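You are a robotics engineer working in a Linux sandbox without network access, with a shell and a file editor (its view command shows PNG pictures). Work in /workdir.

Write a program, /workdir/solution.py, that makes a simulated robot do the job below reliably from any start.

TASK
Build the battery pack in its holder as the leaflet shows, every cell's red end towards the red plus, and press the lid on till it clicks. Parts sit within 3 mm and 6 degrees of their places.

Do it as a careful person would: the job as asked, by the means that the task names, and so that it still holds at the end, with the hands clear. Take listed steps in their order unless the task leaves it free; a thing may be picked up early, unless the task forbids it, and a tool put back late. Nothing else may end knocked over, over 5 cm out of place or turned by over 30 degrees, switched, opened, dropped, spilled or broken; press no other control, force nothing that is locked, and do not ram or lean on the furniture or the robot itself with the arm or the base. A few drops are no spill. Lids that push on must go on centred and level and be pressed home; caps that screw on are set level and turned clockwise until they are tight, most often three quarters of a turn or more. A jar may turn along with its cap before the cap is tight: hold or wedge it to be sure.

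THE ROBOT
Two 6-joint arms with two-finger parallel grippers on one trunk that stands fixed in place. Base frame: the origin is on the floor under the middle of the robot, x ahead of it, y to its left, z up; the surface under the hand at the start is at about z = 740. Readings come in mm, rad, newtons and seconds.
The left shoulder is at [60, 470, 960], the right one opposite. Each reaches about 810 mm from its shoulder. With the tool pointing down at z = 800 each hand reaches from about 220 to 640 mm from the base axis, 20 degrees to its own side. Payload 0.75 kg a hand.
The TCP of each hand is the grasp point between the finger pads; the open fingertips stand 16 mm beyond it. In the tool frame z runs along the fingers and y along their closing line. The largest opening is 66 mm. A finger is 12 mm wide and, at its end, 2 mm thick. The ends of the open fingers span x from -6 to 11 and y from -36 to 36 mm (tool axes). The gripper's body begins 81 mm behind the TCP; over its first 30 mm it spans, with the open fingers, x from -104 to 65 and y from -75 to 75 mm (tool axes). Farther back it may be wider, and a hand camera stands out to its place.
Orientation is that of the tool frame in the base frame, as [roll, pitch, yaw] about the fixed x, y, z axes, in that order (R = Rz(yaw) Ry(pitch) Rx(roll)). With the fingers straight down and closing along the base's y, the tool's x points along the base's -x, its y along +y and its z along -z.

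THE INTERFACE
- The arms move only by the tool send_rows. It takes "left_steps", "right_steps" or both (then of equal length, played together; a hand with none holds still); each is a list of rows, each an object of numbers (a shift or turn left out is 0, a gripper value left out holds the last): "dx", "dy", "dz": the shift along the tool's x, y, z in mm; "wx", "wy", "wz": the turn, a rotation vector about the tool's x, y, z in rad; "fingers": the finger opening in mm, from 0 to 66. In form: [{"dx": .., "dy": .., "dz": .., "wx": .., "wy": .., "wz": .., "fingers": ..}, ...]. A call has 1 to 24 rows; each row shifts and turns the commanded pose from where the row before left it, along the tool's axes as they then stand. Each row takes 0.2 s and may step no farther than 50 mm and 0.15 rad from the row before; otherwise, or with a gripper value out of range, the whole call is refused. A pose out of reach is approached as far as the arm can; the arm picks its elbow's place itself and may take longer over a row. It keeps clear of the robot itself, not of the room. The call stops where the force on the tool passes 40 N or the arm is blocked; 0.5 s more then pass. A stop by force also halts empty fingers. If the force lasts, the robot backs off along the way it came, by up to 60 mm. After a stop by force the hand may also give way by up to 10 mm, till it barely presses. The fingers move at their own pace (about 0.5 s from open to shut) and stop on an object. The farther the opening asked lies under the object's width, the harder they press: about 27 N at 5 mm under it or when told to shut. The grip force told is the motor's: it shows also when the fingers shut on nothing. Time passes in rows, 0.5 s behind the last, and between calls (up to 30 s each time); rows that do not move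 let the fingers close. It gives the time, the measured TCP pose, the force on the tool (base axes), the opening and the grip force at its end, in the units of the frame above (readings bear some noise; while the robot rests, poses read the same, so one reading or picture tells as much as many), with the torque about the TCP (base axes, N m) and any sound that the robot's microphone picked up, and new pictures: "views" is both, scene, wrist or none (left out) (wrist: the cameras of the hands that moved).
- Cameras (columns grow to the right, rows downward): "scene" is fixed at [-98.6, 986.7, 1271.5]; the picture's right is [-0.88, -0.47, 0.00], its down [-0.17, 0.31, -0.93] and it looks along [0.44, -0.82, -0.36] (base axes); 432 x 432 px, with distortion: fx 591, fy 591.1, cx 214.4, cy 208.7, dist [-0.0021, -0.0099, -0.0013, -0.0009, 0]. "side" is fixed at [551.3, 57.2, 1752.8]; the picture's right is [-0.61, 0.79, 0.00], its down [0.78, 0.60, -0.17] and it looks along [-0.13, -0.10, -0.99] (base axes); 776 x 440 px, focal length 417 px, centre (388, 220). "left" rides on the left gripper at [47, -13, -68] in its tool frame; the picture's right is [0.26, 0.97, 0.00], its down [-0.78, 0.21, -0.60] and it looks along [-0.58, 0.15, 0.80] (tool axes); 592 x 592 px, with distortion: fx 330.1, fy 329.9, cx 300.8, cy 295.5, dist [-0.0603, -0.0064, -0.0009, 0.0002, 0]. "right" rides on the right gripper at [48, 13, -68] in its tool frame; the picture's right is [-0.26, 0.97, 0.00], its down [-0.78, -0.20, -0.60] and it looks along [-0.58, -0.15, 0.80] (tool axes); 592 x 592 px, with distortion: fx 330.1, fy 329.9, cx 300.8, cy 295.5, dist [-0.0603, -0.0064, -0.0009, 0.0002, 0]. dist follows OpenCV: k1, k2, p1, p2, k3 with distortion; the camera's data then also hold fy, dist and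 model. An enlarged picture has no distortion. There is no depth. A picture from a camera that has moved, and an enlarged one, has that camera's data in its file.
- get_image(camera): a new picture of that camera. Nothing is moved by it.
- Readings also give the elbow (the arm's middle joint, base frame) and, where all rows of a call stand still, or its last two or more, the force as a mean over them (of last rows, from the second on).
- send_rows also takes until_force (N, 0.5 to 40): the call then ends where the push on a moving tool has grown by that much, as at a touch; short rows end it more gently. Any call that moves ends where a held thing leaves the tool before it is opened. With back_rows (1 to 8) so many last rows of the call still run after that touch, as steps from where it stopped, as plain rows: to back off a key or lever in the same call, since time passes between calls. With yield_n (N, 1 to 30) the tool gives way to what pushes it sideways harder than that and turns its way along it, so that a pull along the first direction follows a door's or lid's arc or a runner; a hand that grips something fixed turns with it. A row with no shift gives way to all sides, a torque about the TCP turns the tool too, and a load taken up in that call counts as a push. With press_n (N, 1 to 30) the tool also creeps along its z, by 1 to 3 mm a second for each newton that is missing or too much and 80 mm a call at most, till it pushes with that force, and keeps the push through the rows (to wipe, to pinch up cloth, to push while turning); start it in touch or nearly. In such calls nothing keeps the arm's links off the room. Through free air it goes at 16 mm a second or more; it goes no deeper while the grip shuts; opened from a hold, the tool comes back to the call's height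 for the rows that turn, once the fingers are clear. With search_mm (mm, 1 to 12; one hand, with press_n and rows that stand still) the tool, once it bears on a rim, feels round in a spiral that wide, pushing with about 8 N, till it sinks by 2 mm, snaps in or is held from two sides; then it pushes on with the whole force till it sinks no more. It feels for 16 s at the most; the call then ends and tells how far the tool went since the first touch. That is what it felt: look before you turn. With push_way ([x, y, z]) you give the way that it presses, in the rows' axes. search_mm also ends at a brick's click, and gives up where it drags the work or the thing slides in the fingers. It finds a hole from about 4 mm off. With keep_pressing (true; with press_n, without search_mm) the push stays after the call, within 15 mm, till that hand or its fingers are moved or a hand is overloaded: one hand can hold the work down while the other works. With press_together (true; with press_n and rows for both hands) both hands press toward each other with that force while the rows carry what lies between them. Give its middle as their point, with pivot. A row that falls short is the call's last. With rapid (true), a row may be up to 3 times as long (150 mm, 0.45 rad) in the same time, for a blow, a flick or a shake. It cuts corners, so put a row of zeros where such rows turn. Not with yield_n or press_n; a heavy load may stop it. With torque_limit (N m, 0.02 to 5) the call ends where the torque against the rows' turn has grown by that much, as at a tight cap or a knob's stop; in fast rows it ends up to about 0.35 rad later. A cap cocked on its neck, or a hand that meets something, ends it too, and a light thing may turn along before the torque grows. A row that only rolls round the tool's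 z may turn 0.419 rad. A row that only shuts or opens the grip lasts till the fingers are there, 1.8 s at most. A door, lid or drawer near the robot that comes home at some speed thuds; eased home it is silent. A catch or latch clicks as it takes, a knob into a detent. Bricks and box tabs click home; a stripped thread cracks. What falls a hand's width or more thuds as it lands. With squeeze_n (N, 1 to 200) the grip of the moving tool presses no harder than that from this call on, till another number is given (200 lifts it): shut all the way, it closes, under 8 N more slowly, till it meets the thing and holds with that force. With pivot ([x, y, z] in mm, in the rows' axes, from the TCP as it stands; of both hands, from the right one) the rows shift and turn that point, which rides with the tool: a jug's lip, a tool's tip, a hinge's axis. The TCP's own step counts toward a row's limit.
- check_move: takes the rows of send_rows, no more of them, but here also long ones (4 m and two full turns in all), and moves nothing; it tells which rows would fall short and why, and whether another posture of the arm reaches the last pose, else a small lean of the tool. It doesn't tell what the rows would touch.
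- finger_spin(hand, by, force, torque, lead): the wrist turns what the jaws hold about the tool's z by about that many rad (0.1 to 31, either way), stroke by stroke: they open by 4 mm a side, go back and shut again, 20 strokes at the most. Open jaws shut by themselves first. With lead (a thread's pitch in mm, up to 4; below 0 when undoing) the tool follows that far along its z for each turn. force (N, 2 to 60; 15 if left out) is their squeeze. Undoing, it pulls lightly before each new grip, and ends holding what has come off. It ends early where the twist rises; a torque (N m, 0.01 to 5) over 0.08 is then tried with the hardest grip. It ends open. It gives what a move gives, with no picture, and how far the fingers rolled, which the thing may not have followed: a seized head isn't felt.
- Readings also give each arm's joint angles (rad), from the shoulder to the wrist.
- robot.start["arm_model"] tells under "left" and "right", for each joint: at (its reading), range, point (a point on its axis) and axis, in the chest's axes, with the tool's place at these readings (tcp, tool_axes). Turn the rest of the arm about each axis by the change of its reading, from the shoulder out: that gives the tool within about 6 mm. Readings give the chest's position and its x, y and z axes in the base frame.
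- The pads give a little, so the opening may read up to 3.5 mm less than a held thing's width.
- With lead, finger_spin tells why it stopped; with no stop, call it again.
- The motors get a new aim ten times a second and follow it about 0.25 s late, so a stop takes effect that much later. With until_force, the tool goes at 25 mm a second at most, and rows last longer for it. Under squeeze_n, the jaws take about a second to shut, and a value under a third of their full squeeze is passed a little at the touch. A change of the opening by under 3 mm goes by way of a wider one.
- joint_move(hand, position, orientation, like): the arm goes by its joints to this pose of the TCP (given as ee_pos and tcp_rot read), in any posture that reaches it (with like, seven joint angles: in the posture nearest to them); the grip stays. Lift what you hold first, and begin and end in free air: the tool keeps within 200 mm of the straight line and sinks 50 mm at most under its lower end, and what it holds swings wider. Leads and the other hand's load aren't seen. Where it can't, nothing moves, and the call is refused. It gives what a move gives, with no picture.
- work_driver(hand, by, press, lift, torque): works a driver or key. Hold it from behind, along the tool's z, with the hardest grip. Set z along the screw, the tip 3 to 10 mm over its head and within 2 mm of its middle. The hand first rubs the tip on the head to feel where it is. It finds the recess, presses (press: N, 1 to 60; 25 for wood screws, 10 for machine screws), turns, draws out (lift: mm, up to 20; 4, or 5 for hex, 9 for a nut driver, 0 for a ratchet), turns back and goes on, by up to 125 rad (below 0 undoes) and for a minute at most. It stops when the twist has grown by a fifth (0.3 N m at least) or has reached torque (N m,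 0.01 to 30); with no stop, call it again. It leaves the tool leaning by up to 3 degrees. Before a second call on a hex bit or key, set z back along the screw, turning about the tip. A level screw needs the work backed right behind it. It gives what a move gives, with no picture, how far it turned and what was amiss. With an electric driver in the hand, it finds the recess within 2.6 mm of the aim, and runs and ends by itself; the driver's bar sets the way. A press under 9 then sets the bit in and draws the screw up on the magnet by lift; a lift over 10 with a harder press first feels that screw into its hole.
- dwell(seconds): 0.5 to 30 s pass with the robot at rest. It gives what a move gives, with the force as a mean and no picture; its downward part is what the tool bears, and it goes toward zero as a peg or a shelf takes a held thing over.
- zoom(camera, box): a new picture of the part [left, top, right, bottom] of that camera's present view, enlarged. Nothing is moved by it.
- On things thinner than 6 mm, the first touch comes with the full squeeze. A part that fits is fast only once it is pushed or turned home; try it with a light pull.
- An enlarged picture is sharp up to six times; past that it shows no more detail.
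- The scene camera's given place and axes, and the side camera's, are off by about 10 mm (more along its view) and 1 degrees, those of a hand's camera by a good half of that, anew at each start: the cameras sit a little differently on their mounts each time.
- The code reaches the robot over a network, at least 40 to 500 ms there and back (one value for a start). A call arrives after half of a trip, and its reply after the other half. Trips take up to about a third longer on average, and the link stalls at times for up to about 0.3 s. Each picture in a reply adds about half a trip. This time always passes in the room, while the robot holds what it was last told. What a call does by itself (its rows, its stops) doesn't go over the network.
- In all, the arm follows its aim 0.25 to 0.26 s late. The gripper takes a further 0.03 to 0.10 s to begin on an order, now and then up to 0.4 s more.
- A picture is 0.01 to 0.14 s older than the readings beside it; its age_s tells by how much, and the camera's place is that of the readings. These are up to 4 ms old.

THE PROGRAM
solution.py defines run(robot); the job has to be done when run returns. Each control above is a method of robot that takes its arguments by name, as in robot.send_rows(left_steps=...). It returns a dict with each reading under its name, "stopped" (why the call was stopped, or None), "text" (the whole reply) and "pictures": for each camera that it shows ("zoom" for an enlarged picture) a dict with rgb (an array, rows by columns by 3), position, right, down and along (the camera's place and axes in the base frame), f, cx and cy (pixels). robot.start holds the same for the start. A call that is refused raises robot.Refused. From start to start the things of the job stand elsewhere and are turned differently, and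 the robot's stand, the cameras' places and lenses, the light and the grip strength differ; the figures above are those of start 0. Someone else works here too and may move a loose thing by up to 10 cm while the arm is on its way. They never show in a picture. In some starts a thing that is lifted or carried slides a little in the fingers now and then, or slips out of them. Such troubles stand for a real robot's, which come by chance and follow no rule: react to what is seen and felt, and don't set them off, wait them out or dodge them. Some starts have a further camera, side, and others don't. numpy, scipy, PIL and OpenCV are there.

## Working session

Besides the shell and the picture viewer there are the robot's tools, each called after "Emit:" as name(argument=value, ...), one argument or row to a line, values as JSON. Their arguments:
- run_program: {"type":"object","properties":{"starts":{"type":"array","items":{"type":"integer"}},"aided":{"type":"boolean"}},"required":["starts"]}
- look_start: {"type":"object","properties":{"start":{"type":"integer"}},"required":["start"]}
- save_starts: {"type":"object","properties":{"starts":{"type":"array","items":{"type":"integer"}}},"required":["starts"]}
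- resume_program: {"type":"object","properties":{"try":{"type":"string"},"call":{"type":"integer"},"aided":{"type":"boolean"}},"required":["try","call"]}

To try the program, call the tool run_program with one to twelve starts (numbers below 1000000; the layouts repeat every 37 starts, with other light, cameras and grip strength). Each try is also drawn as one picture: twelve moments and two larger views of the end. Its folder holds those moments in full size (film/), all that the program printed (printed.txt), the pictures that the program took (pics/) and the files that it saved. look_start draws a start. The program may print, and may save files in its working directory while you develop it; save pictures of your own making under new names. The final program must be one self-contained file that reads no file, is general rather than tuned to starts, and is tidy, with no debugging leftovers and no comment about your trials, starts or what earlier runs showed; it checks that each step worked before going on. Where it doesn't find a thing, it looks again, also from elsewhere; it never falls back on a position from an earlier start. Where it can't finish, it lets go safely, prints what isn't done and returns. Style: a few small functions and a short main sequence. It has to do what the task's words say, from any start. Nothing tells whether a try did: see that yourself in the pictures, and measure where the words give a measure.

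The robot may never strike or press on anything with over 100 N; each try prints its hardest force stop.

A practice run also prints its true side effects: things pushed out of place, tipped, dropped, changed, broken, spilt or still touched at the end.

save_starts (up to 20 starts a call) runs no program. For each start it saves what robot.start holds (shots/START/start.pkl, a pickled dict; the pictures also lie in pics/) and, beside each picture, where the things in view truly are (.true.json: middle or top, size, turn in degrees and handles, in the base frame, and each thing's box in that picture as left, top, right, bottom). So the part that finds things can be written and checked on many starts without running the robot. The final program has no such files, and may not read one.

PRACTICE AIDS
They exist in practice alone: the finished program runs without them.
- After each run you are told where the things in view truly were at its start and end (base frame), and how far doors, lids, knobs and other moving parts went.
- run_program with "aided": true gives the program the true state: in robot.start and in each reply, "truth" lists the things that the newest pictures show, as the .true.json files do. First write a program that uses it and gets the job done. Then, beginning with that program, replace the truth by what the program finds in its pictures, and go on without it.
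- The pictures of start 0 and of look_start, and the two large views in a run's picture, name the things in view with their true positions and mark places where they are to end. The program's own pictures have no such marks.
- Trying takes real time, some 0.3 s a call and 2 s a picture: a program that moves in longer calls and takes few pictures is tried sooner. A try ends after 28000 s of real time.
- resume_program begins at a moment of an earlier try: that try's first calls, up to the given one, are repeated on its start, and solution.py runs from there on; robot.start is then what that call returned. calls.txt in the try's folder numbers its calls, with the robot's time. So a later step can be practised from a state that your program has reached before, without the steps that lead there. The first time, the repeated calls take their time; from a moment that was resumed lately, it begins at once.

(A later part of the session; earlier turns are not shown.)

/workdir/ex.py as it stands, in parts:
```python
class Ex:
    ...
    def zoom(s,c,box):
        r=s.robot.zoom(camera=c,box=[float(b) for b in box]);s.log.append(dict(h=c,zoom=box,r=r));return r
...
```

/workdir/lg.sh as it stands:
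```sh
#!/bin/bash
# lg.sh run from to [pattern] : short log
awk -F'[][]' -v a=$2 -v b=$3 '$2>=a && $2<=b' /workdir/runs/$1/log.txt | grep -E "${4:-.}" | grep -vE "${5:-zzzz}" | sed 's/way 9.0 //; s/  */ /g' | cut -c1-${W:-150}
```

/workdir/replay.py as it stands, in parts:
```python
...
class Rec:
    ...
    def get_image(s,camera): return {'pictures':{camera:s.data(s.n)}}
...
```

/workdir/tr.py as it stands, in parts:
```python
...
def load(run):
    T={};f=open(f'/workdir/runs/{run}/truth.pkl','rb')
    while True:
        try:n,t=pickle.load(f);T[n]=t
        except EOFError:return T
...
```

```bash
cd /workdir; W=150 ./lg.sh 025_start97 284 311 " S r| F r|above|down" ; W=150 ./lg.sh 025_start97 375 392 " S r| F r|above|down"; grep -E "offset" runs/025_start97/log.txt | head -2 | cut -c1-200
```

```text
[285] S r t535 miss 1 -8 7 -2 -7 2 | lag -2 -6 -1 1 -2 -3 | F [-5. -7. 4.] step 3 0 11 -3 -1 6 [-0.2 0.95 2.16]
[286] S r t536 miss 2 2 -1 -1 3 2 | lag 5 -3 -4 1 8 4 | F [-11. -13. 4.] step -1 6 1 0 -5 0 [-0.94 0.27 -1.1 ]
[287] S r t537 miss -1 3 -8 1 4 -2 | lag 2 -2 -15 4 9 -1 | F [-5. -4. 4.] step -3 2 6 -2 -14 0 [1.44 0.32 1.16]
[288] S r t538 miss -1 -1 -5 -1 0 1 | lag -4 -6 -12 2 4 -3 | F [2. 2. 5.] step 1 2 5 -3 -4 6 [2.03 0.83 1.68]
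[289] S r t539 miss 2 0 -5 0 0 1 | lag -1 -1 -12 2 4 -4 | F [-1. -2. 4.] step 2 0 5 0 0 1 [0.67 2.06 1.27]
[290] S r t540 miss 1 0 -2 0 1 1 | lag 4 2 -10 2 5 3 | F [3. 5. 3.] step -1 0 7 0 -4 0 [-0.25 1.24 -0.18]
[291] S r t541 miss 0 0 0 -1 0 0 | lag 3 3 -4 0 2 4 | F [-1. 0. 1.] step -2 0 1 0 0 -2 [ 0.59 0.11 -0.58]
[291] above [ 0.58 0.12 1.22 -0.05 -0.05 0.27]
[292] S r t542 miss -2 -4 -2 1 0 -3 | lag 1 -8 1 4 4 -3 | F [-4. -4. 5.] step 0 10 -1 0 -6 0 [1.53 0.49 2.52]
[292] down 10.0 [ 1.53 0.48 -1.48 0.04 -0.04 0.44]
[293] F r t544 miss -1 -4 4 -2 -6 2 | lag 1 37 12 -5 -11 6 | F [ 2. 4. -8.] step 0 -26 -2 10 27 -15 
[294] F r t545 miss 0 -4 7 -2 -5 5 | lag 0 36 16 -5 -10 9 | F [-0. 1. -7.] step 0 -7 -7 6 18 -9 
[295] F r t546 miss -1 0 10 5 -3 -10 | lag -4 -5 1 8 2 -14 | F [-4. -4. 5.] step 2 21 -11 -4 -3 11 
[297] S r t548 miss 2 2 5 2 0 -4 | lag -1 -3 -3 5 5 -9 | F [-3. -2. 4.] step 2 1 11 -10 -18 15 [-1.91 -0.84 -2.32]
[298] S r t550 miss -3 -1 1 0 -2 -1 | lag 0 -6 8 -2 -6 3 | F [-13. -14. 4.] step -1 8 -11 0 4 -4 [ 1.05 -1.07 0.65]
[299] S r t550 miss -2 1 -4 2 5 -3 | lag -5 -4 1 2 1 -7 | F [-10. -14. 3.] step 2 1 -1 0 0 1 [ 1.28 -1.16 0.72]
[300] S r t552 miss 0 0 0 0 -1 1 | lag -3 -5 1 2 -1 -3 | F [-10. -12. 3.] step 3 2 0 0 0 4 [0.02 0.39 0.01]
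[300] above [ 0.02 0.4 1.81 -0.29 0.4 0.43]
[301] S r t552 miss 0 -5 -1 0 1 0 | lag -1 -9 -4 3 6 -4 | F [-4. -6. 6.] step 0 11 1 -4 -11 5 [0.44 1.35 2.73]
[301] down 10.0 [ 0.45 1.34 -1.27 -0.1 0.26 0.46]
[302] F r t554 miss 1 0 -6 -3 4 8 | lag 0 41 2 -6 -1 12 | F [ 2. 2. -8.] step 0 -26 -2 10 27 -15 
[303] F r t556 miss 1 -3 4 -5 0 6 | lag 0 38 -5 -8 -5 11 | F [14. 14. -7.] step 0 -11 3 7 8 -14 
[304] F r t557 miss 2 3 -3 1 5 2 | lag 5 -3 -12 4 10 -2 | F [-2. -2. 5.] step -3 8 17 -10 -26 17 
[306] S r t560 miss 1 1 2 1 0 1 | lag -2 -4 -6 3 5 -3 | F [-5. -6. 4.] step 3 0 16 -8 -10 17 [-1.14 -0.61 -2.23]
[307] S r t561 miss -1 -1 -4 0 2 -2 | lag 2 -6 3 -1 -3 2 | F [-13. -13. 4.] step 0 10 -10 0 2 -4 [1.08 0.89 2.13]
[308] S r t562 miss 0 0 -5 -2 -1 3 | lag 2 -5 -12 1 4 -2 | F [2. 4. 5.] step 0 0 14 -3 -17 4 [1.29 1.47 0.85]
[309] S r t563 miss -1 -1 0 0 -2 0 | lag 0 -1 -8 3 1 -4 | F [4. 4. 3.] step 0 0 5 0 0 1 [ 0.78 0.24 -0.49]
[310] S r t564 miss -1 0 0 1 -1 -1 | lag -4 3 -1 2 -6 -5 | F [-6. -6. 2.] step 1 0 0 0 3 0 [ 0.39 -0.33 -1.03]
[310] above [ 0.39 -0.32 0.77 -0.07 0.12 -0.31]
[311] S r t565 miss 1 -2 -5 0 5 0 | lag -1 -7 -12 3 10 -5 | F [-2. -3. 7.] step 1 7 4 -5 -13 11 [0.61 1.28 2.52]
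[311] down 10.0 [ 0.62 1.26 -1.48 0.19 -0.13 -0.43]
[375] S r t662 miss 0 -4 2 0 0 0 | lag 3 -8 -1 1 5 3 | F [-1. -0. 4.] step 0 8 0 0 -6 0 [-0.42 0.23 2.13]
[376] S r t663 miss -1 -3 -3 1 7 -1 | lag 2 -7 -11 2 12 1 | F [4. 3. 8.] step 0 6 5 0 -13 0 [ 0.45 -0.04 3.12]
[377] S r t664 miss 0 -8 -1 0 6 0 | lag 2 -11 -9 2 11 1 | F [ 2. 3. 10.] step 0 7 4 0 -11 0 [0.16 0.18 4.73]
[377] down 10.0 [ 0.28 0.32 -4.03 0.23 0.26 -0.13]
[378] F r t666 miss -1 -2 1 -1 3 3 | lag 1 42 10 0 -2 7 | F [-2. -2. -8.] step 0 -23 -6 0 28 -2 
[379] F r t666 miss 0 -6 4 -3 -7 5 | lag 2 38 12 -5 -12 9 | F [ 3. 2. -7.] step 0 -7 -5 3 10 -5 
[380] F r t668 miss 3 4 1 2 1 -1 | lag 0 0 -8 4 6 -5 | F [4. 4. 5.] step 2 14 -1 -4 -4 -2 
[382] S r t671 miss 3 -2 4 1 0 -1 | lag 6 -6 12 3 -5 3 | F [-16. -16. 2.] step -3 14 -15 0 7 0 [-1.77 0.26 -0.22]
[383] S r t672 miss 1 1 0 -1 -2 1 | lag 4 -3 8 1 -7 5 | F [-15. -16. 2.] step -2 3 -7 0 3 -1 [-0.45 0.57 -0.32]
[384] S r t673 miss -1 -4 2 1 3 -2 | lag 2 -7 9 2 1 3 | F [-13. -13. 3.] step -2 8 -4 0 0 -1 [ 0.02 -0.84 0.83]
[385] S r t674 miss -1 1 0 1 -3 -1 | lag -4 -3 1 3 2 -4 | F [-7. -7. 4.] step 1 1 0 0 -2 0 [ 0.71 -0.27 -0.25]
[386] S r t674 miss 0 0 -1 -1 0 1 | lag -3 2 -4 2 4 -3 | F [-0. -2. 3.] step 2 0 1 0 0 1 [ 0.41 0.35 -0.44]
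[386] above [ 0.4 0.36 1.36 -0.46 0.44 0.14]
[387] S r t676 miss 0 -1 2 -3 -2 2 | lag -3 -5 -5 -1 3 -3 | F [5. 3. 7.] step 0 1 21 0 -30 1 [-0.14 -0.22 -0.63]
[388] S r t676 miss 0 -8 0 1 2 0 | lag 0 -12 -5 0 7 -1 | F [1. 2. 9.] step 0 8 1 0 -6 0 [0.08 0.35 4.28]
[389] S r t678 miss 0 -8 1 0 5 -1 | lag -2 -11 8 0 0 -2 | F [-17. -18. 6.] step 0 15 -15 0 10 0 [0.45 0.04 4.21]
[389] down 10.0 [ 0.42 0.15 -5.09 -0.32 0.23 0.22]
[391] F r t680 miss 0 -1 -7 0 3 1 | lag -1 44 2 -1 -2 5 | F [ 5. 4. -8.] step 0 -23 -5 0 28 -2 
[392] F r t682 miss 0 -3 3 2 -4 -2 | lag -1 41 12 0 -9 3 | F [-2. -2. -8.] step 0 -30 -5 2 39 -6 
[90] left offset [-27. -10.   5.  28.  13.  -7.] sd [3.  6.7 4.6 1.  0.9 4.1] mount [ 3.54  7.56 -1.23  0.33 -0.04 -0.02] sd [0.2  0.22 0.38 0.07 0.1  0.07]
[90] right offset [ 43.   3.  -1. -64. -55.  46.] sd [3.6 5.6 2.8 0.9 0.7 4.6] mount [-3.75 -2.14 -4.82 -0.23  0.96  0.71] sd [0.22 0.2  0.37 0.06 0.1  0.07]
```

```bash
cd /workdir; cat ins.py | head -30; cat > fr.py <<'E'
import pickle,glob,sys,numpy as np
np.set_printoptions(precision=1,suppress=True,linewidth=170)
def moves(d):
    M=[];f=open(d+'/moves.pkl','rb')
    while True:
        try:M.append(pickle.load(f))
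        except EOFError:return M
if __name__=='__main__':
  for d in sorted(glob.glob(f'runs/{sys.argv[1]}_start*'),key=lambda d:int(d.split('start')[1])):
    M=moves(d); s=d.split('start')[1]
    for arm in('left','right'):
        X=[m for m in M if m['arm']==arm and m['tag']=='S' and m['free']]
        if len(X)<20: continue
        st=1e3*np.array([m['goal']-m['start'] for m in X]); mi=1e3*np.array([m['read']-m['goal'] for m in X]); mv=np.array([m['moving'] for m in X])
        s+=' | '+arm[0]+' %3d '%len(X)+str(np.array([(mi[:,j]*np.sign(st[:,j]))[mv[:,j]].mean() for j in range(6)]))+' sd '+str(mi.std(0)[[1,2,4]])
    print(s)
E
python fr.py 025; python fr.py 022 | head -6
```

```text
# ins.py RUN... : insertion attempts
import sys,glob,re,numpy as np,collections,pickle
np.set_printoptions(precision=1,suppress=True,linewidth=200)
num=lambda s:[float(x) for x in re.findall(r'-?\d+\.?\d*(?:e[-+]?\d+)?',s)]
OFF=((0, 0), (0, 0), (1, 0), (-1, 0), (0, .9), (0, -.9))
def attempts(runs):
  A=[]
  for r in runs:
    for d in sorted(glob.glob(f'runs/{r}_start*')):
        for l in open(d+'/log.txt'):
            w=l.split()
            if len(w)<2 or l[0]!='[': continue
            n=int(w[0][1:-1])
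            if w[1]=='PLAN': kind=w[2];arm=w[4];k=-1;true=None;first=None
            if w[1]=='grasp': grip=num(l.split('(')[1])
            if w[1]=='easiest': end=num(l.split('(')[1])
            if w[1]=='TRUE' and 'rel [' in l: true=num(l.split('rel')[1].split(']')[0])
            if w[1]=='above': k+=1;A.append(dict(run=d[5:],n=n,kind=kind,arm=arm,k=k,true=true,above=num(l.split('above')[1]),down=None,ok=None,grip=grip,end=end))
            if w[1]=='down': v=num(l.split('down')[1]);A[-1].update(down=v[1:],ok=-v[3]>v[0]/2,depth=v[0])
  return A
if __name__=='__main__':
    A=attempts(sys.argv[1:])
    for kind in 'shell plate board connector cutout cell lid'.split():
        B=[a for a in A if a['kind']==kind]; F=[a for a in B if a['k']==0]
        print(kind,'all',len(B),'ok',sum(a['ok']==True for a in B),'x',sum(a['ok']==False for a in B),'a',sum(a['ok'] is None for a in B),'| first',len(F),sum(a['ok']==True for a in F),sum(a['ok']==False for a in F))
        T=np.array([a['true'] for a in F if a['true']]) 
        if len(T): print('    true-mine',T.mean(0),T.std(0))
    import matplotlib; matplotlib.use('agg'); import matplotlib.pyplot as P
75 | l 271 [-0.3  0.1 -0.6 -0.3  0.2  0. ] sd [2.1 4.  2.4] | r 451 [ 0.6  0.1 -0.2 -0.3  0.2 -0. ] sd [2.4 4.4 2.8]
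76 | l 397 [-0.3 -1.1 -1.5  0.7 -0.1  0.6] sd [2.1 3.8 2.5] | r 128 [ 0.5 -0.2 -0.2 -0.3 -0.4 -0. ] sd [1.7 3.5 2.5]
78 | l 387 [ 0.3 -0.1 -1.  -0.1 -0.4  0.3] sd [2.2 4.8 2.8] | r 106 [ 0.1 -0.2 -0.4 -0.5 -0.5  0.7] sd [2.3 4.3 2.8]
79
82 | l 234 [ 0.2  0.1 -0.7 -0.3  0.1 -0.1] sd [1.7 3.8 2.6] | r  81 [ 0.6 -0.2 -0.1 -0.5  0.5 -0.3] sd [1.8 4.4 2.8]
87 | l 200 [ 0.   0.2 -1.4 -0.4 -0.1  0.1] sd [1.9 4.5 2.7] | r 483 [ 0.2 -0.   0.1  0.3  0.5  0.8] sd [2.1 4.  2.7]
88 | l 240 [-0.2 -0.1 -1.2  0.1 -0.4  0.1] sd [2.  4.3 2.5] | r  94 [-0.1 -0.4 -1.4 -0.4 -0.4 -0.2] sd [2.1 3.6 2.4]
89 | l 142 [-0.5 -0.6 -0.5 -0.5 -0.5 -0.4] sd [2.2 3.7 2.5] | r 180 [-0.  -0.3 -1.9 -0.6  0.2 -0.5] sd [1.7 3.7 2.7]
97 | l  60 [-0.1 -0.6  1.   0.2  0.5  0.3] sd [2.1 2.3 2.4] | r 670 [-0.2 -0.   0.4 -0.1  0.3  0.1] sd [1.7 3.5 2.3]
98 | l 108 [-2.3 -1.7 -3.8 -5.4 -0.8 -7. ] sd [2.6 4.9 3. ] | r 237 [-0.1  0.1 -0.3 -0.3  0.3  0.1] sd [1.9 3.2 2.5]
107 | l  91 [ 0.1 -0.9 -1.4 -0.1 -0.9 -0.1] sd [2.1 4.9 3.3] | r 372 [-0.3 -0.1  0.3 -0.3  0.5  0.1] sd [2.7 5.2 3.2]
109 | l  83 [-0.2 -0.3  0.9 -0.9 -0.4  0.4] sd [2.1 3.8 2.3] | r 281 [ 0.2  0.3 -0.7 -0.4  0.4 -0.3] sd [2.2 4.8 3. ]
39 | l 249 [-0.5 -0.4 -0.3  0.   0.2  0.2] sd [2.1 4.9 2.7] | r 116 [ 0.2 -0.   0.1  0.2 -0.1  0.5] sd [2.4 5.1 3. ]
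40 | l  54 [ 0.2 -0.1 -0.  -0.2 -0.4  0.3] sd [1.9 3.7 2.7] | r  56 [-0.7 -0.2 -0.7 -1.1 -0.4 -1.1] sd [1.8 3.2 2.8]
42 | l 293 [ 0.4 -0.1  0.5  0.   0.1  0.4] sd [1.8 4.2 2.7] | r 311 [-0.1  0.  -0.   0.   0.1 -0.1] sd [2.3 4.9 2.9]
44 | l 139 [-0.2 -1.2 -0.5 -0.2 -0.4 -0.5] sd [2.5 2.8 2.6] | r  67 [ 0.3  0.2 -1.6 -1.   0.6 -0.2] sd [1.6 2.9 2.6]
46 | l 122 [-0.3  0.3  1.2 -0.7  0.3  0.7] sd [2.3 5.1 3. ] | r 240 [ 0.3 -0.1 -0.1 -0.5  0.3  0.6] sd [1.9 3.7 2.4]
49 | l 129 [ 0.1 -0.1 -0.7 -0.7 -0.3 -0.7] sd [1.7 3.4 2.7] | r  76 [-0.2 -0.  -0.1 -0.6  0.6  0.2] sd [1.9 4.4 2.9]
```

```bash
cd /workdir; cp solution.py tmp/sol025.py; cat > solution.py <<'E'
import cv2, numpy as np
def run(robot):
    def save(r,n,k): cv2.imwrite(n+'.png',r['pictures'][k]['rgb'][...,::-1])
    r=robot.get_image(camera='right'); save(r,'a','right')
    for t in r['truth'] if isinstance(r['truth'],list) else r['truth']['things']:
        if 'plate' in t['name'] or 'shell' in t['name']: print(t)
    save(robot.zoom(camera='right',box=[150,100,450,400]),'b','zoom')
    r=robot.get_image(camera='scene'); save(r,'c','scene')
    d=r['pictures']['scene']; p=np.array([445,-75,770.])-d['position']; u=d['cx']+d['f']*(p@d['right'])/(p@d['along']); v=d['cy']+d['f']*(p@d['down'])/(p@d['along'])
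    save(robot.zoom(camera='scene',box=[int(u-36),int(v-36),int(u+36),int(v+36)]),'d','zoom')
E
sed -n '290,293p' runs/025_start97/calls.txt
```

```text
290 539.8 s send_rows
291 540.8 s send_rows
292 542.0 s send_rows
293 543.6 s send_rows
```

Emit:
resume_program(
  try="025_start97",
  call=292,
  aided=true,
)

```text
start 97: the program ran to its end; ended at 544 s after 4 calls; force stops 0; side effects: bp plate is still touched; picture: runs/026_start97/film.png
truly, at the start (base frame, mm): grey pack shell middle [293.0, -109.0, 746.0], turned -89.0 degrees; nickel contact plate middle [376.0, 219.0, 755.0], turned -95.0 degrees; nickel contact plate middle [372.0, 179.0, 755.0], turned -95.0 degrees; nickel contact plate middle [368.0, 139.0, 755.0], turned -95.0 degrees; nickel contact plate middle [364.0, 99.0, 755.0], turned -95.0 degrees; green guard board middle [425.0, 154.0, 755.0], turned -95.0 degrees; blue pack connector middle [268.0, 110.0, 749.0], turned -78.0 degrees; white thermal cutout middle [286.0, 40.0, 748.0], turned 140.0 degrees; lithium cell middle [361.0, -329.0, 755.0], turned -83.0 degrees; lithium cell middle [371.0, -413.0, 755.0], turned 97.0 degrees; lithium cell middle [399.0, -325.0, 755.0], turned -83.0 degrees; lithium cell middle [409.0, -408.0, 755.0], turned -83.0 degrees; lithium cell middle [437.0, -320.0, 755.0], turned 97.0 degrees; lithium cell middle [447.0, -404.0, 755.0], turned -83.0 degrees; lithium cell middle [475.0, -316.0, 755.0], turned 97.0 degrees; lithium cell middle [484.0, -399.0, 755.0], turned -83.0 degrees
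truly, at the end (base frame, mm): grey pack shell middle [459.0, -110.0, 754.0], turned -90.0 degrees; nickel contact plate middle [448.0, -74.0, 769.0], turned -90.0 degrees; nickel contact plate middle [372.0, 178.0, 755.0], turned -95.0 degrees; nickel contact plate middle [445.0, -7.0, 760.0], turned -90.0 degrees; nickel contact plate middle [365.0, 98.0, 755.0], turned -95.0 degrees; green guard board middle [425.0, 153.0, 755.0], turned -95.0 degrees; blue pack connector middle [268.0, 110.0, 749.0], turned -78.0 degrees; white thermal cutout middle [286.0, 40.0, 748.0], turned 140.0 degrees; lithium cell middle [361.0, -329.0, 755.0], turned -83.0 degrees; lithium cell middle [371.0, -413.0, 755.0], turned 97.0 degrees; lithium cell middle [399.0, -325.0, 755.0], turned -83.0 degrees; lithium cell middle [409.0, -408.0, 755.0], turned -83.0 degrees; lithium cell middle [437.0, -320.0, 755.0], turned 97.0 degrees; lithium cell middle [447.0, -404.0, 755.0], turned -83.0 degrees; lithium cell middle [475.0, -316.0, 755.0], turned 97.0 degrees; lithium cell middle [484.0, -399.0, 755.0], turned -83.0 degrees
{'name': 'grey pack shell', 'centre': [459.0, -110.0, 754.0], 'size': [216.0, 98.0, 13.0], 'yaw': -90.0, 'tilt': 0, 'foot_top_z': [748.0, 761.0]}
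{'name': 'nickel contact plate', 'centre': [448.0, -74.0, 769.0], 'size': [3.0, 62.0, 18.0], 'yaw': -90.0, 'tilt': 2, 'foot_top_z': [759.0, 779.0]}
{'name': 'nickel contact plate', 'centre': [372.0, 178.0, 755.0], 'size': [3.0, 62.0, 18.0], 'yaw': -95.0, 'tilt': 0, 'foot_top_z': [746.0, 764.0]}
{'name': 'nickel contact plate', 'centre': [445.0, -7.0, 760.0], 'size': [3.0, 62.0, 18.0], 'yaw': -90.0, 'tilt': 0, 'foot_top_z': [751.0, 769.0]}
{'name': 'nickel contact plate', 'centre': [365.0, 98.0, 755.0], 'size': [3.0, 62.0, 18.0], 'yaw': -95.0, 'tilt': 0, 'foot_top_z': [746.0, 764.0]}
```

```bash
cd /workdir; wc -l src/*.py; cat src/a_math.py src/b_shapes.py
```

```text
   97 src/a_math.py
  154 src/b_shapes.py
  244 src/c_sight.py
  109 src/d_world.py
   78 src/e_kin.py
  195 src/f_arm.py
   64 src/f_world.py
  255 src/g_look.py
  100 src/h_plan.py
  323 src/i_hands.py
   32 src/j_main.py
 1651 total
"""Builds the battery pack: shell, plates, electronics, cells and lid.

The hand cameras match the known shapes of the parts against their pictures.
One Kalman filter holds where the parts are and how far the arms read wrong.
A planner chooses hand, grip and lean, and puts a part down on the way where
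no single grip reaches both ends. Units are mm, rad and newtons.
"""
import collections
import functools
import itertools

import cv2
import numpy as np
from scipy.linalg import block_diag
from scipy.ndimage import maximum_filter1d
from scipy.spatial import ConvexHull
from scipy.spatial.transform import Rotation

TABLE = 740.0
DEG = np.pi / 180


class Trouble(Exception):
    """A step that could not be done."""


class Setback(Trouble):
    """A step that went wrong but can be begun again."""


# ---------------------------------------------------------------- poses

def spin(axis, angle):
    """Rotation matrices about the x, y or z axis (0, 1, 2)."""
    i, j = (axis + 1) % 3, (axis + 2) % 3
    turn = np.zeros(np.shape(angle) + (3, 3))
    turn[..., axis, axis] = 1
    turn[..., i, i] = turn[..., j, j] = np.cos(angle)
    turn[..., j, i] = np.sin(angle)
    turn[..., i, j] = -np.sin(angle)
    return turn


def rigid(turn, place):
    frame = np.zeros(np.shape(turn)[:-2] + (4, 4))
    frame[..., :3, :3], frame[..., :3, 3], frame[..., 3, 3] = turn, place, 1
    return frame


def pose(x=0, y=0, z=0, yaw=0.0, pitch=0.0, roll=0.0):
    return rigid(spin(2, yaw) @ spin(1, pitch) @ spin(0, roll), (x, y, z))


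def nudge(twist):
    """The pose of a shift and a rotation vector."""
    return rigid(Rotation.from_rotvec(twist[3:]).as_matrix(), twist[:3])


def between(start, end):
    """The shift and rotation vector from one pose to another, in the first one's axes."""
    step = inverse(start) @ end
    return np.r_[step[:3, 3], Rotation.from_matrix(step[:3, :3]).as_rotvec()]


def inverse(frame):
    back = frame[:3, :3].T
    return rigid(back, -back @ frame[:3, 3])


def carry(frame, points):
    """Points in the axes of a frame, or of each of many frames, given in the axes around it."""
    if frame.ndim == 2:
        return points @ frame[:3, :3].T.copy() + frame[:3, 3]
    return points @ np.swapaxes(frame[..., :3, :3], -1, -2).copy() + frame[..., None, :3, 3]


def adjoint(frame):
    turn, out = frame[:3, :3], np.zeros((6, 6))
    out[:3, :3] = out[3:, 3:] = turn
    out[:3, 3:] = np.cross(frame[:3, 3], turn.T).T
    return out


def heading(frame):
    return np.arctan2(frame[1, 0], frame[0, 0])


def length(vectors):
    return np.linalg.norm(vectors, axis=-1)


def raised(frame, height):
    return pose(z=height) @ frame


DOWN = pose(pitch=np.pi)


# ---------------------------------------------------------------- shapes

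def rectangle(x0, x1, y0, y1, z):
    return np.array([[x0, y0, z], [x1, y0, z], [x1, y1, z], [x0, y1, z]], float)


def block(x0, x1, y0, y1, z0, z1):
    return np.r_[rectangle(x0, x1, y0, y1, z0), rectangle(x0, x1, y0, y1, z1)]


def ring(x, y, z, radius, sides=12):
    angle = np.arange(sides) * 2 * np.pi / sides
    return np.c_[x + radius * np.cos(angle), y + radius * np.sin(angle), np.full(sides, z)]


def barrel(*rings):
    """Corners of a round body along x, from its (x, radius) pairs."""
    return np.concatenate([ring(0, 0, x, radius, 24)[:, [2, 0, 1]] for x, radius in rings])


def cross(x, y, z, arm, half):
    quarter = np.array([[arm, -half, 0], [arm, half, 0], [half, half, 0]])
    return np.concatenate([quarter @ spin(2, k * np.pi / 2).T for k in range(4)]) + (x, y, z)


def sides(loop, keep=slice(None)):
    """The edges of a flat loop that runs anticlockwise as seen from outside."""
    normal = np.cross(loop, np.roll(loop, -1, 0)).sum(0)
    normals = np.broadcast_to(normal / length(normal), loop.shape)
    return np.stack([loop, np.roll(loop, -1, 0), normals], 1)[keep]


class Shape:
    """Convex solids, with the look that their outlines and edges have on the inside.

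    A patch (length, width, height, look) is what stands out from above, and
    marks (points, look) tell one end from the other.
    """

    def __init__(self, solids, outlines=(), edges=(), patch=None, marks=None):
        self.solids, self.outlines, self.edges = solids, outlines, edges
        self.patch, self.marks = patch, marks
        self.faces = [np.unique(ConvexHull(s).equations.round(5), axis=0) for s in solids]
        self.low, self.high = np.concatenate(solids).min(0), np.concatenate(solids).max(0)
        self.corners = block(*np.c_[self.low, self.high].ravel())


PITCH, LANE, RADIUS = 69.3, 22.28, 9.1
BASE, FLOOR, RIB, WALL = 8.0, 2.5, 11.6, 12.5
LID_TOP, BAR_TOP = 17.3, 27.4
TIP = np.array([3.3, 0, 16])
RISES = (0, 2, 4, 7, 10, 14, 19, 26, 35, 45, 55)
FINGER_POINTS = 4 * len(RISES)
ALONG, ACROSS = [0, 2], [1, 3]


def holder_shape():
    rims = [(-108, 108, -53.5, -47.9), (-108, 25.5, 47.9, 53.5), (67, 108, 47.9, 53.5),
            (-116.2, -110.6, -48, 48), (110.6, 116.2, -48, 48)]
    edges = [(sides(rectangle(-132, 132, -62.6, 62.6, BASE), ALONG), "blue"),
             (sides(rectangle(-140.3, 140.3, -54, 54, BASE), ACROSS), "blue"),
             (sides(cross(128.25, 0, BASE + .6, 8.1, 2.1)), "red"),
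             (sides(rectangle(-130.35, -126.15, -8.1, 8.1, BASE + .6)), "dark")]
    edges += [(sides(ring(x, y, BASE + 1.6, 3.55)), "blue") for x in (-129.3, 129.3) for y in (-50, 50)]
    edges += [(sides(rectangle(*rim, BASE + 6.1), ALONG if k < 3 else ACROSS), "light")
              for k, rim in enumerate(rims)]
    solids = [block(-140.3, 140.3, -62.6, 62.6, 0, BASE)] + [block(*rim, BASE, BASE + 6.1) for rim in rims]
    return Shape(solids, [], edges, (280, 125, BASE, "beige"), (ring(128.25, 0, BASE, 1), "red"))


def shell_shape():
    ribs = [(x - 31.7, x + 31.7, y - .6, y + .6, RIB) for x in (-PITCH, 0, PITCH) for y in (-LANE, 0)]
    walls = [(-105, 105, *y, WALL) for y in ((-44.9, -43.7), (21.5, 23.15), (43.7, 44.9))]
    ends = [(x - .4, x + .4, -44, 44, WALL) for x in (-106.8, 106.8)]
    stops = [(x - .6, x + .6, 24, 43, 10.5) for x in (-97.5, 17.2, 29.1, 63.45, 76.3, 100.6)]
    clamps = [(x - 4.1, x + 4.1, *y, 10.5) for x in (-88.7, 8.2) for y in ((24, 31), (35.9, 43))]
    cheeks = [(78, 99, *y, 10.5) for y in ((24, 26.8), (39.9, 43))]
    pluses = [(24.15 + x, y, FLOOR + .1) for x in (-PITCH, 0, PITCH) for y in LANE * np.arange(-1.5, 1)]
    edges = [(sides(rectangle(*top), keep), "light")
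             for tops, keep in ((ribs + walls, ALONG), (stops + clamps, ACROSS),
                                (clamps[::2] + cheeks[:1], [2]), (clamps[1::2] + cheeks[1:], [0]))
             for top in tops]
    edges += [(sides(cross(*plus, 4.1, 1.1)), "red") for plus in pluses]
    solids = [block(-107.4, 107.4, -45.5, 45.5, 0, FLOOR), block(26.5, 65, 45.5, 52.5, 0, 5)]
    for x0, x1, y0, y1, z in ribs + walls + ends + stops + clamps + cheeks:
        solids.append(np.r_[rectangle(x0, x1, y0, y1, z),
                            block(x0 - .7, x1 + .7, y0 - .7, y1 + .7, FLOOR, z - 1.5)])
    outline = np.r_[block(-107.6, 107.6, -45.7, 45.7, 0, WALL - 2), rectangle(-107.1, 107.1, -44.9, 44.9, WALL)]
    return Shape(solids, [(outline, "dark")], edges, (215, 91, 8, "dark"), (np.array(pluses), "red"))


def plate_shape():
    edges = [(sides(rectangle(-28, 28, -1, 1, 9), ALONG), "light"),
             (sides(rectangle(28, 31, -1.5, 1.5, 9), [0, 1, 2]), "light"),
             (sides(rectangle(-31, -28, -1.5, 1.5, 9), [0, 2, 3]), "light")]
    return Shape([block(-31, 31, -1, 1, -9, 9)], [], edges, (62, 2, 9, "light"))


def brick_shape(long, wide, high, look):
    body = block(-long / 2, long / 2, -wide / 2, wide / 2, -high / 2, high / 2)
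    return Shape([body], [], [(sides(body[4:]), look)], (long, wide, high / 2, look))


def connector_shape():
    body = block(-15.1, 15.1, -9.1, 9.1, -9, 9)
    pins = [(sides(rectangle(x - .85, x + .85, -9, 9, 9.05), ACROSS), "gold") for x in 3.6 * np.arange(-3, 4)]
    return Shape([body], [(body, "blue")], pins, (32, 20, 2, "blue"))


def cell_shape():
    green = barrel((-32.5, RADIUS - .7), (-31.7, RADIUS), (20.6, RADIUS))
    red = barrel((20.6, RADIUS), (31.7, RADIUS), (32.5, RADIUS - .7))
    cap = np.array([[x, y, 8] for x in (24, 26, 28) for y in (-4, 0, 4)])
    return Shape([barrel((-32.4, RADIUS - .1), (32.4, RADIUS - .1))], [(green, "green"), (red, "red")],
                 [], (65, 18, 0, "vivid"), (cap, "red"))


def lid_shape():
    body, bar = block(-110.5, 110.5, -47.8, 47.8, 0, LID_TOP), block(-69.4, 69.4, -6.9, 6.9, LID_TOP, BAR_TOP)
    label = np.array([[x, y, LID_TOP] for x in range(-75, 75, 2) for y in range(-38, -17, 3)])
    return Shape([body, bar], [(body, "dark")], [(sides(bar[4:]), "light")],
                 (222, 98, 9, "dark"), (label, "light"))


def finger_section(side, opening, rise):
    """The corners of a finger so far above its tip."""
    return np.array([[x, side * (opening / 2 + y), TIP[2] - rise] for x in (-1.7 - .35 * rise, 8.5 + .2 * rise)
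                     for y in (.096 * rise, 1.77 + .443 * rise)])


@functools.cache
def hand_shape(opening):
    wedges, roots = [], []
    for side in (1, -1):
        wedges.append(np.r_[finger_section(side, opening, 0), finger_section(side, opening, 55)])
        back = [[x, side * (opening / 2 + y), z] for x, z, out in ((-26, -80, 40), (28, -80, 40), (27, -45, 28))
                for y in (5.5, out)]
        roots.append(np.r_[wedges[-1][4:], back])
    return Shape(wedges + roots, [(wedge, "dark") for wedge in wedges])


def hand_points(opening):
    """Points on the fingers, the cameras and the rail, which must stay clear of things."""
    fingers = [finger_section(side, opening, rise)[1::2] for side in (1, -1) for rise in RISES]
    body = [(x, y, z) for x, z, half in ((-104, -94, 22), (-80, -88, 22), (65, -56, 30), (45, -56, 30),
                                         (70, -85, 30), (-25, -81, 75), (30, -81, 75), (-45, -200, 45), (45, -200, 45))
            for y in np.linspace(-half, half, 5)]
    return np.concatenate(fingers + [body])


SHAPES = {"holder": holder_shape(), "shell": shell_shape(), "plate": plate_shape(),
          "board": brick_shape(110, 3, 18, "green"), "connector": connector_shape(),
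          "cutout": brick_shape(20.35, 10.35, 17, "white"), "cell": cell_shape(), "lid": lid_shape()}
```

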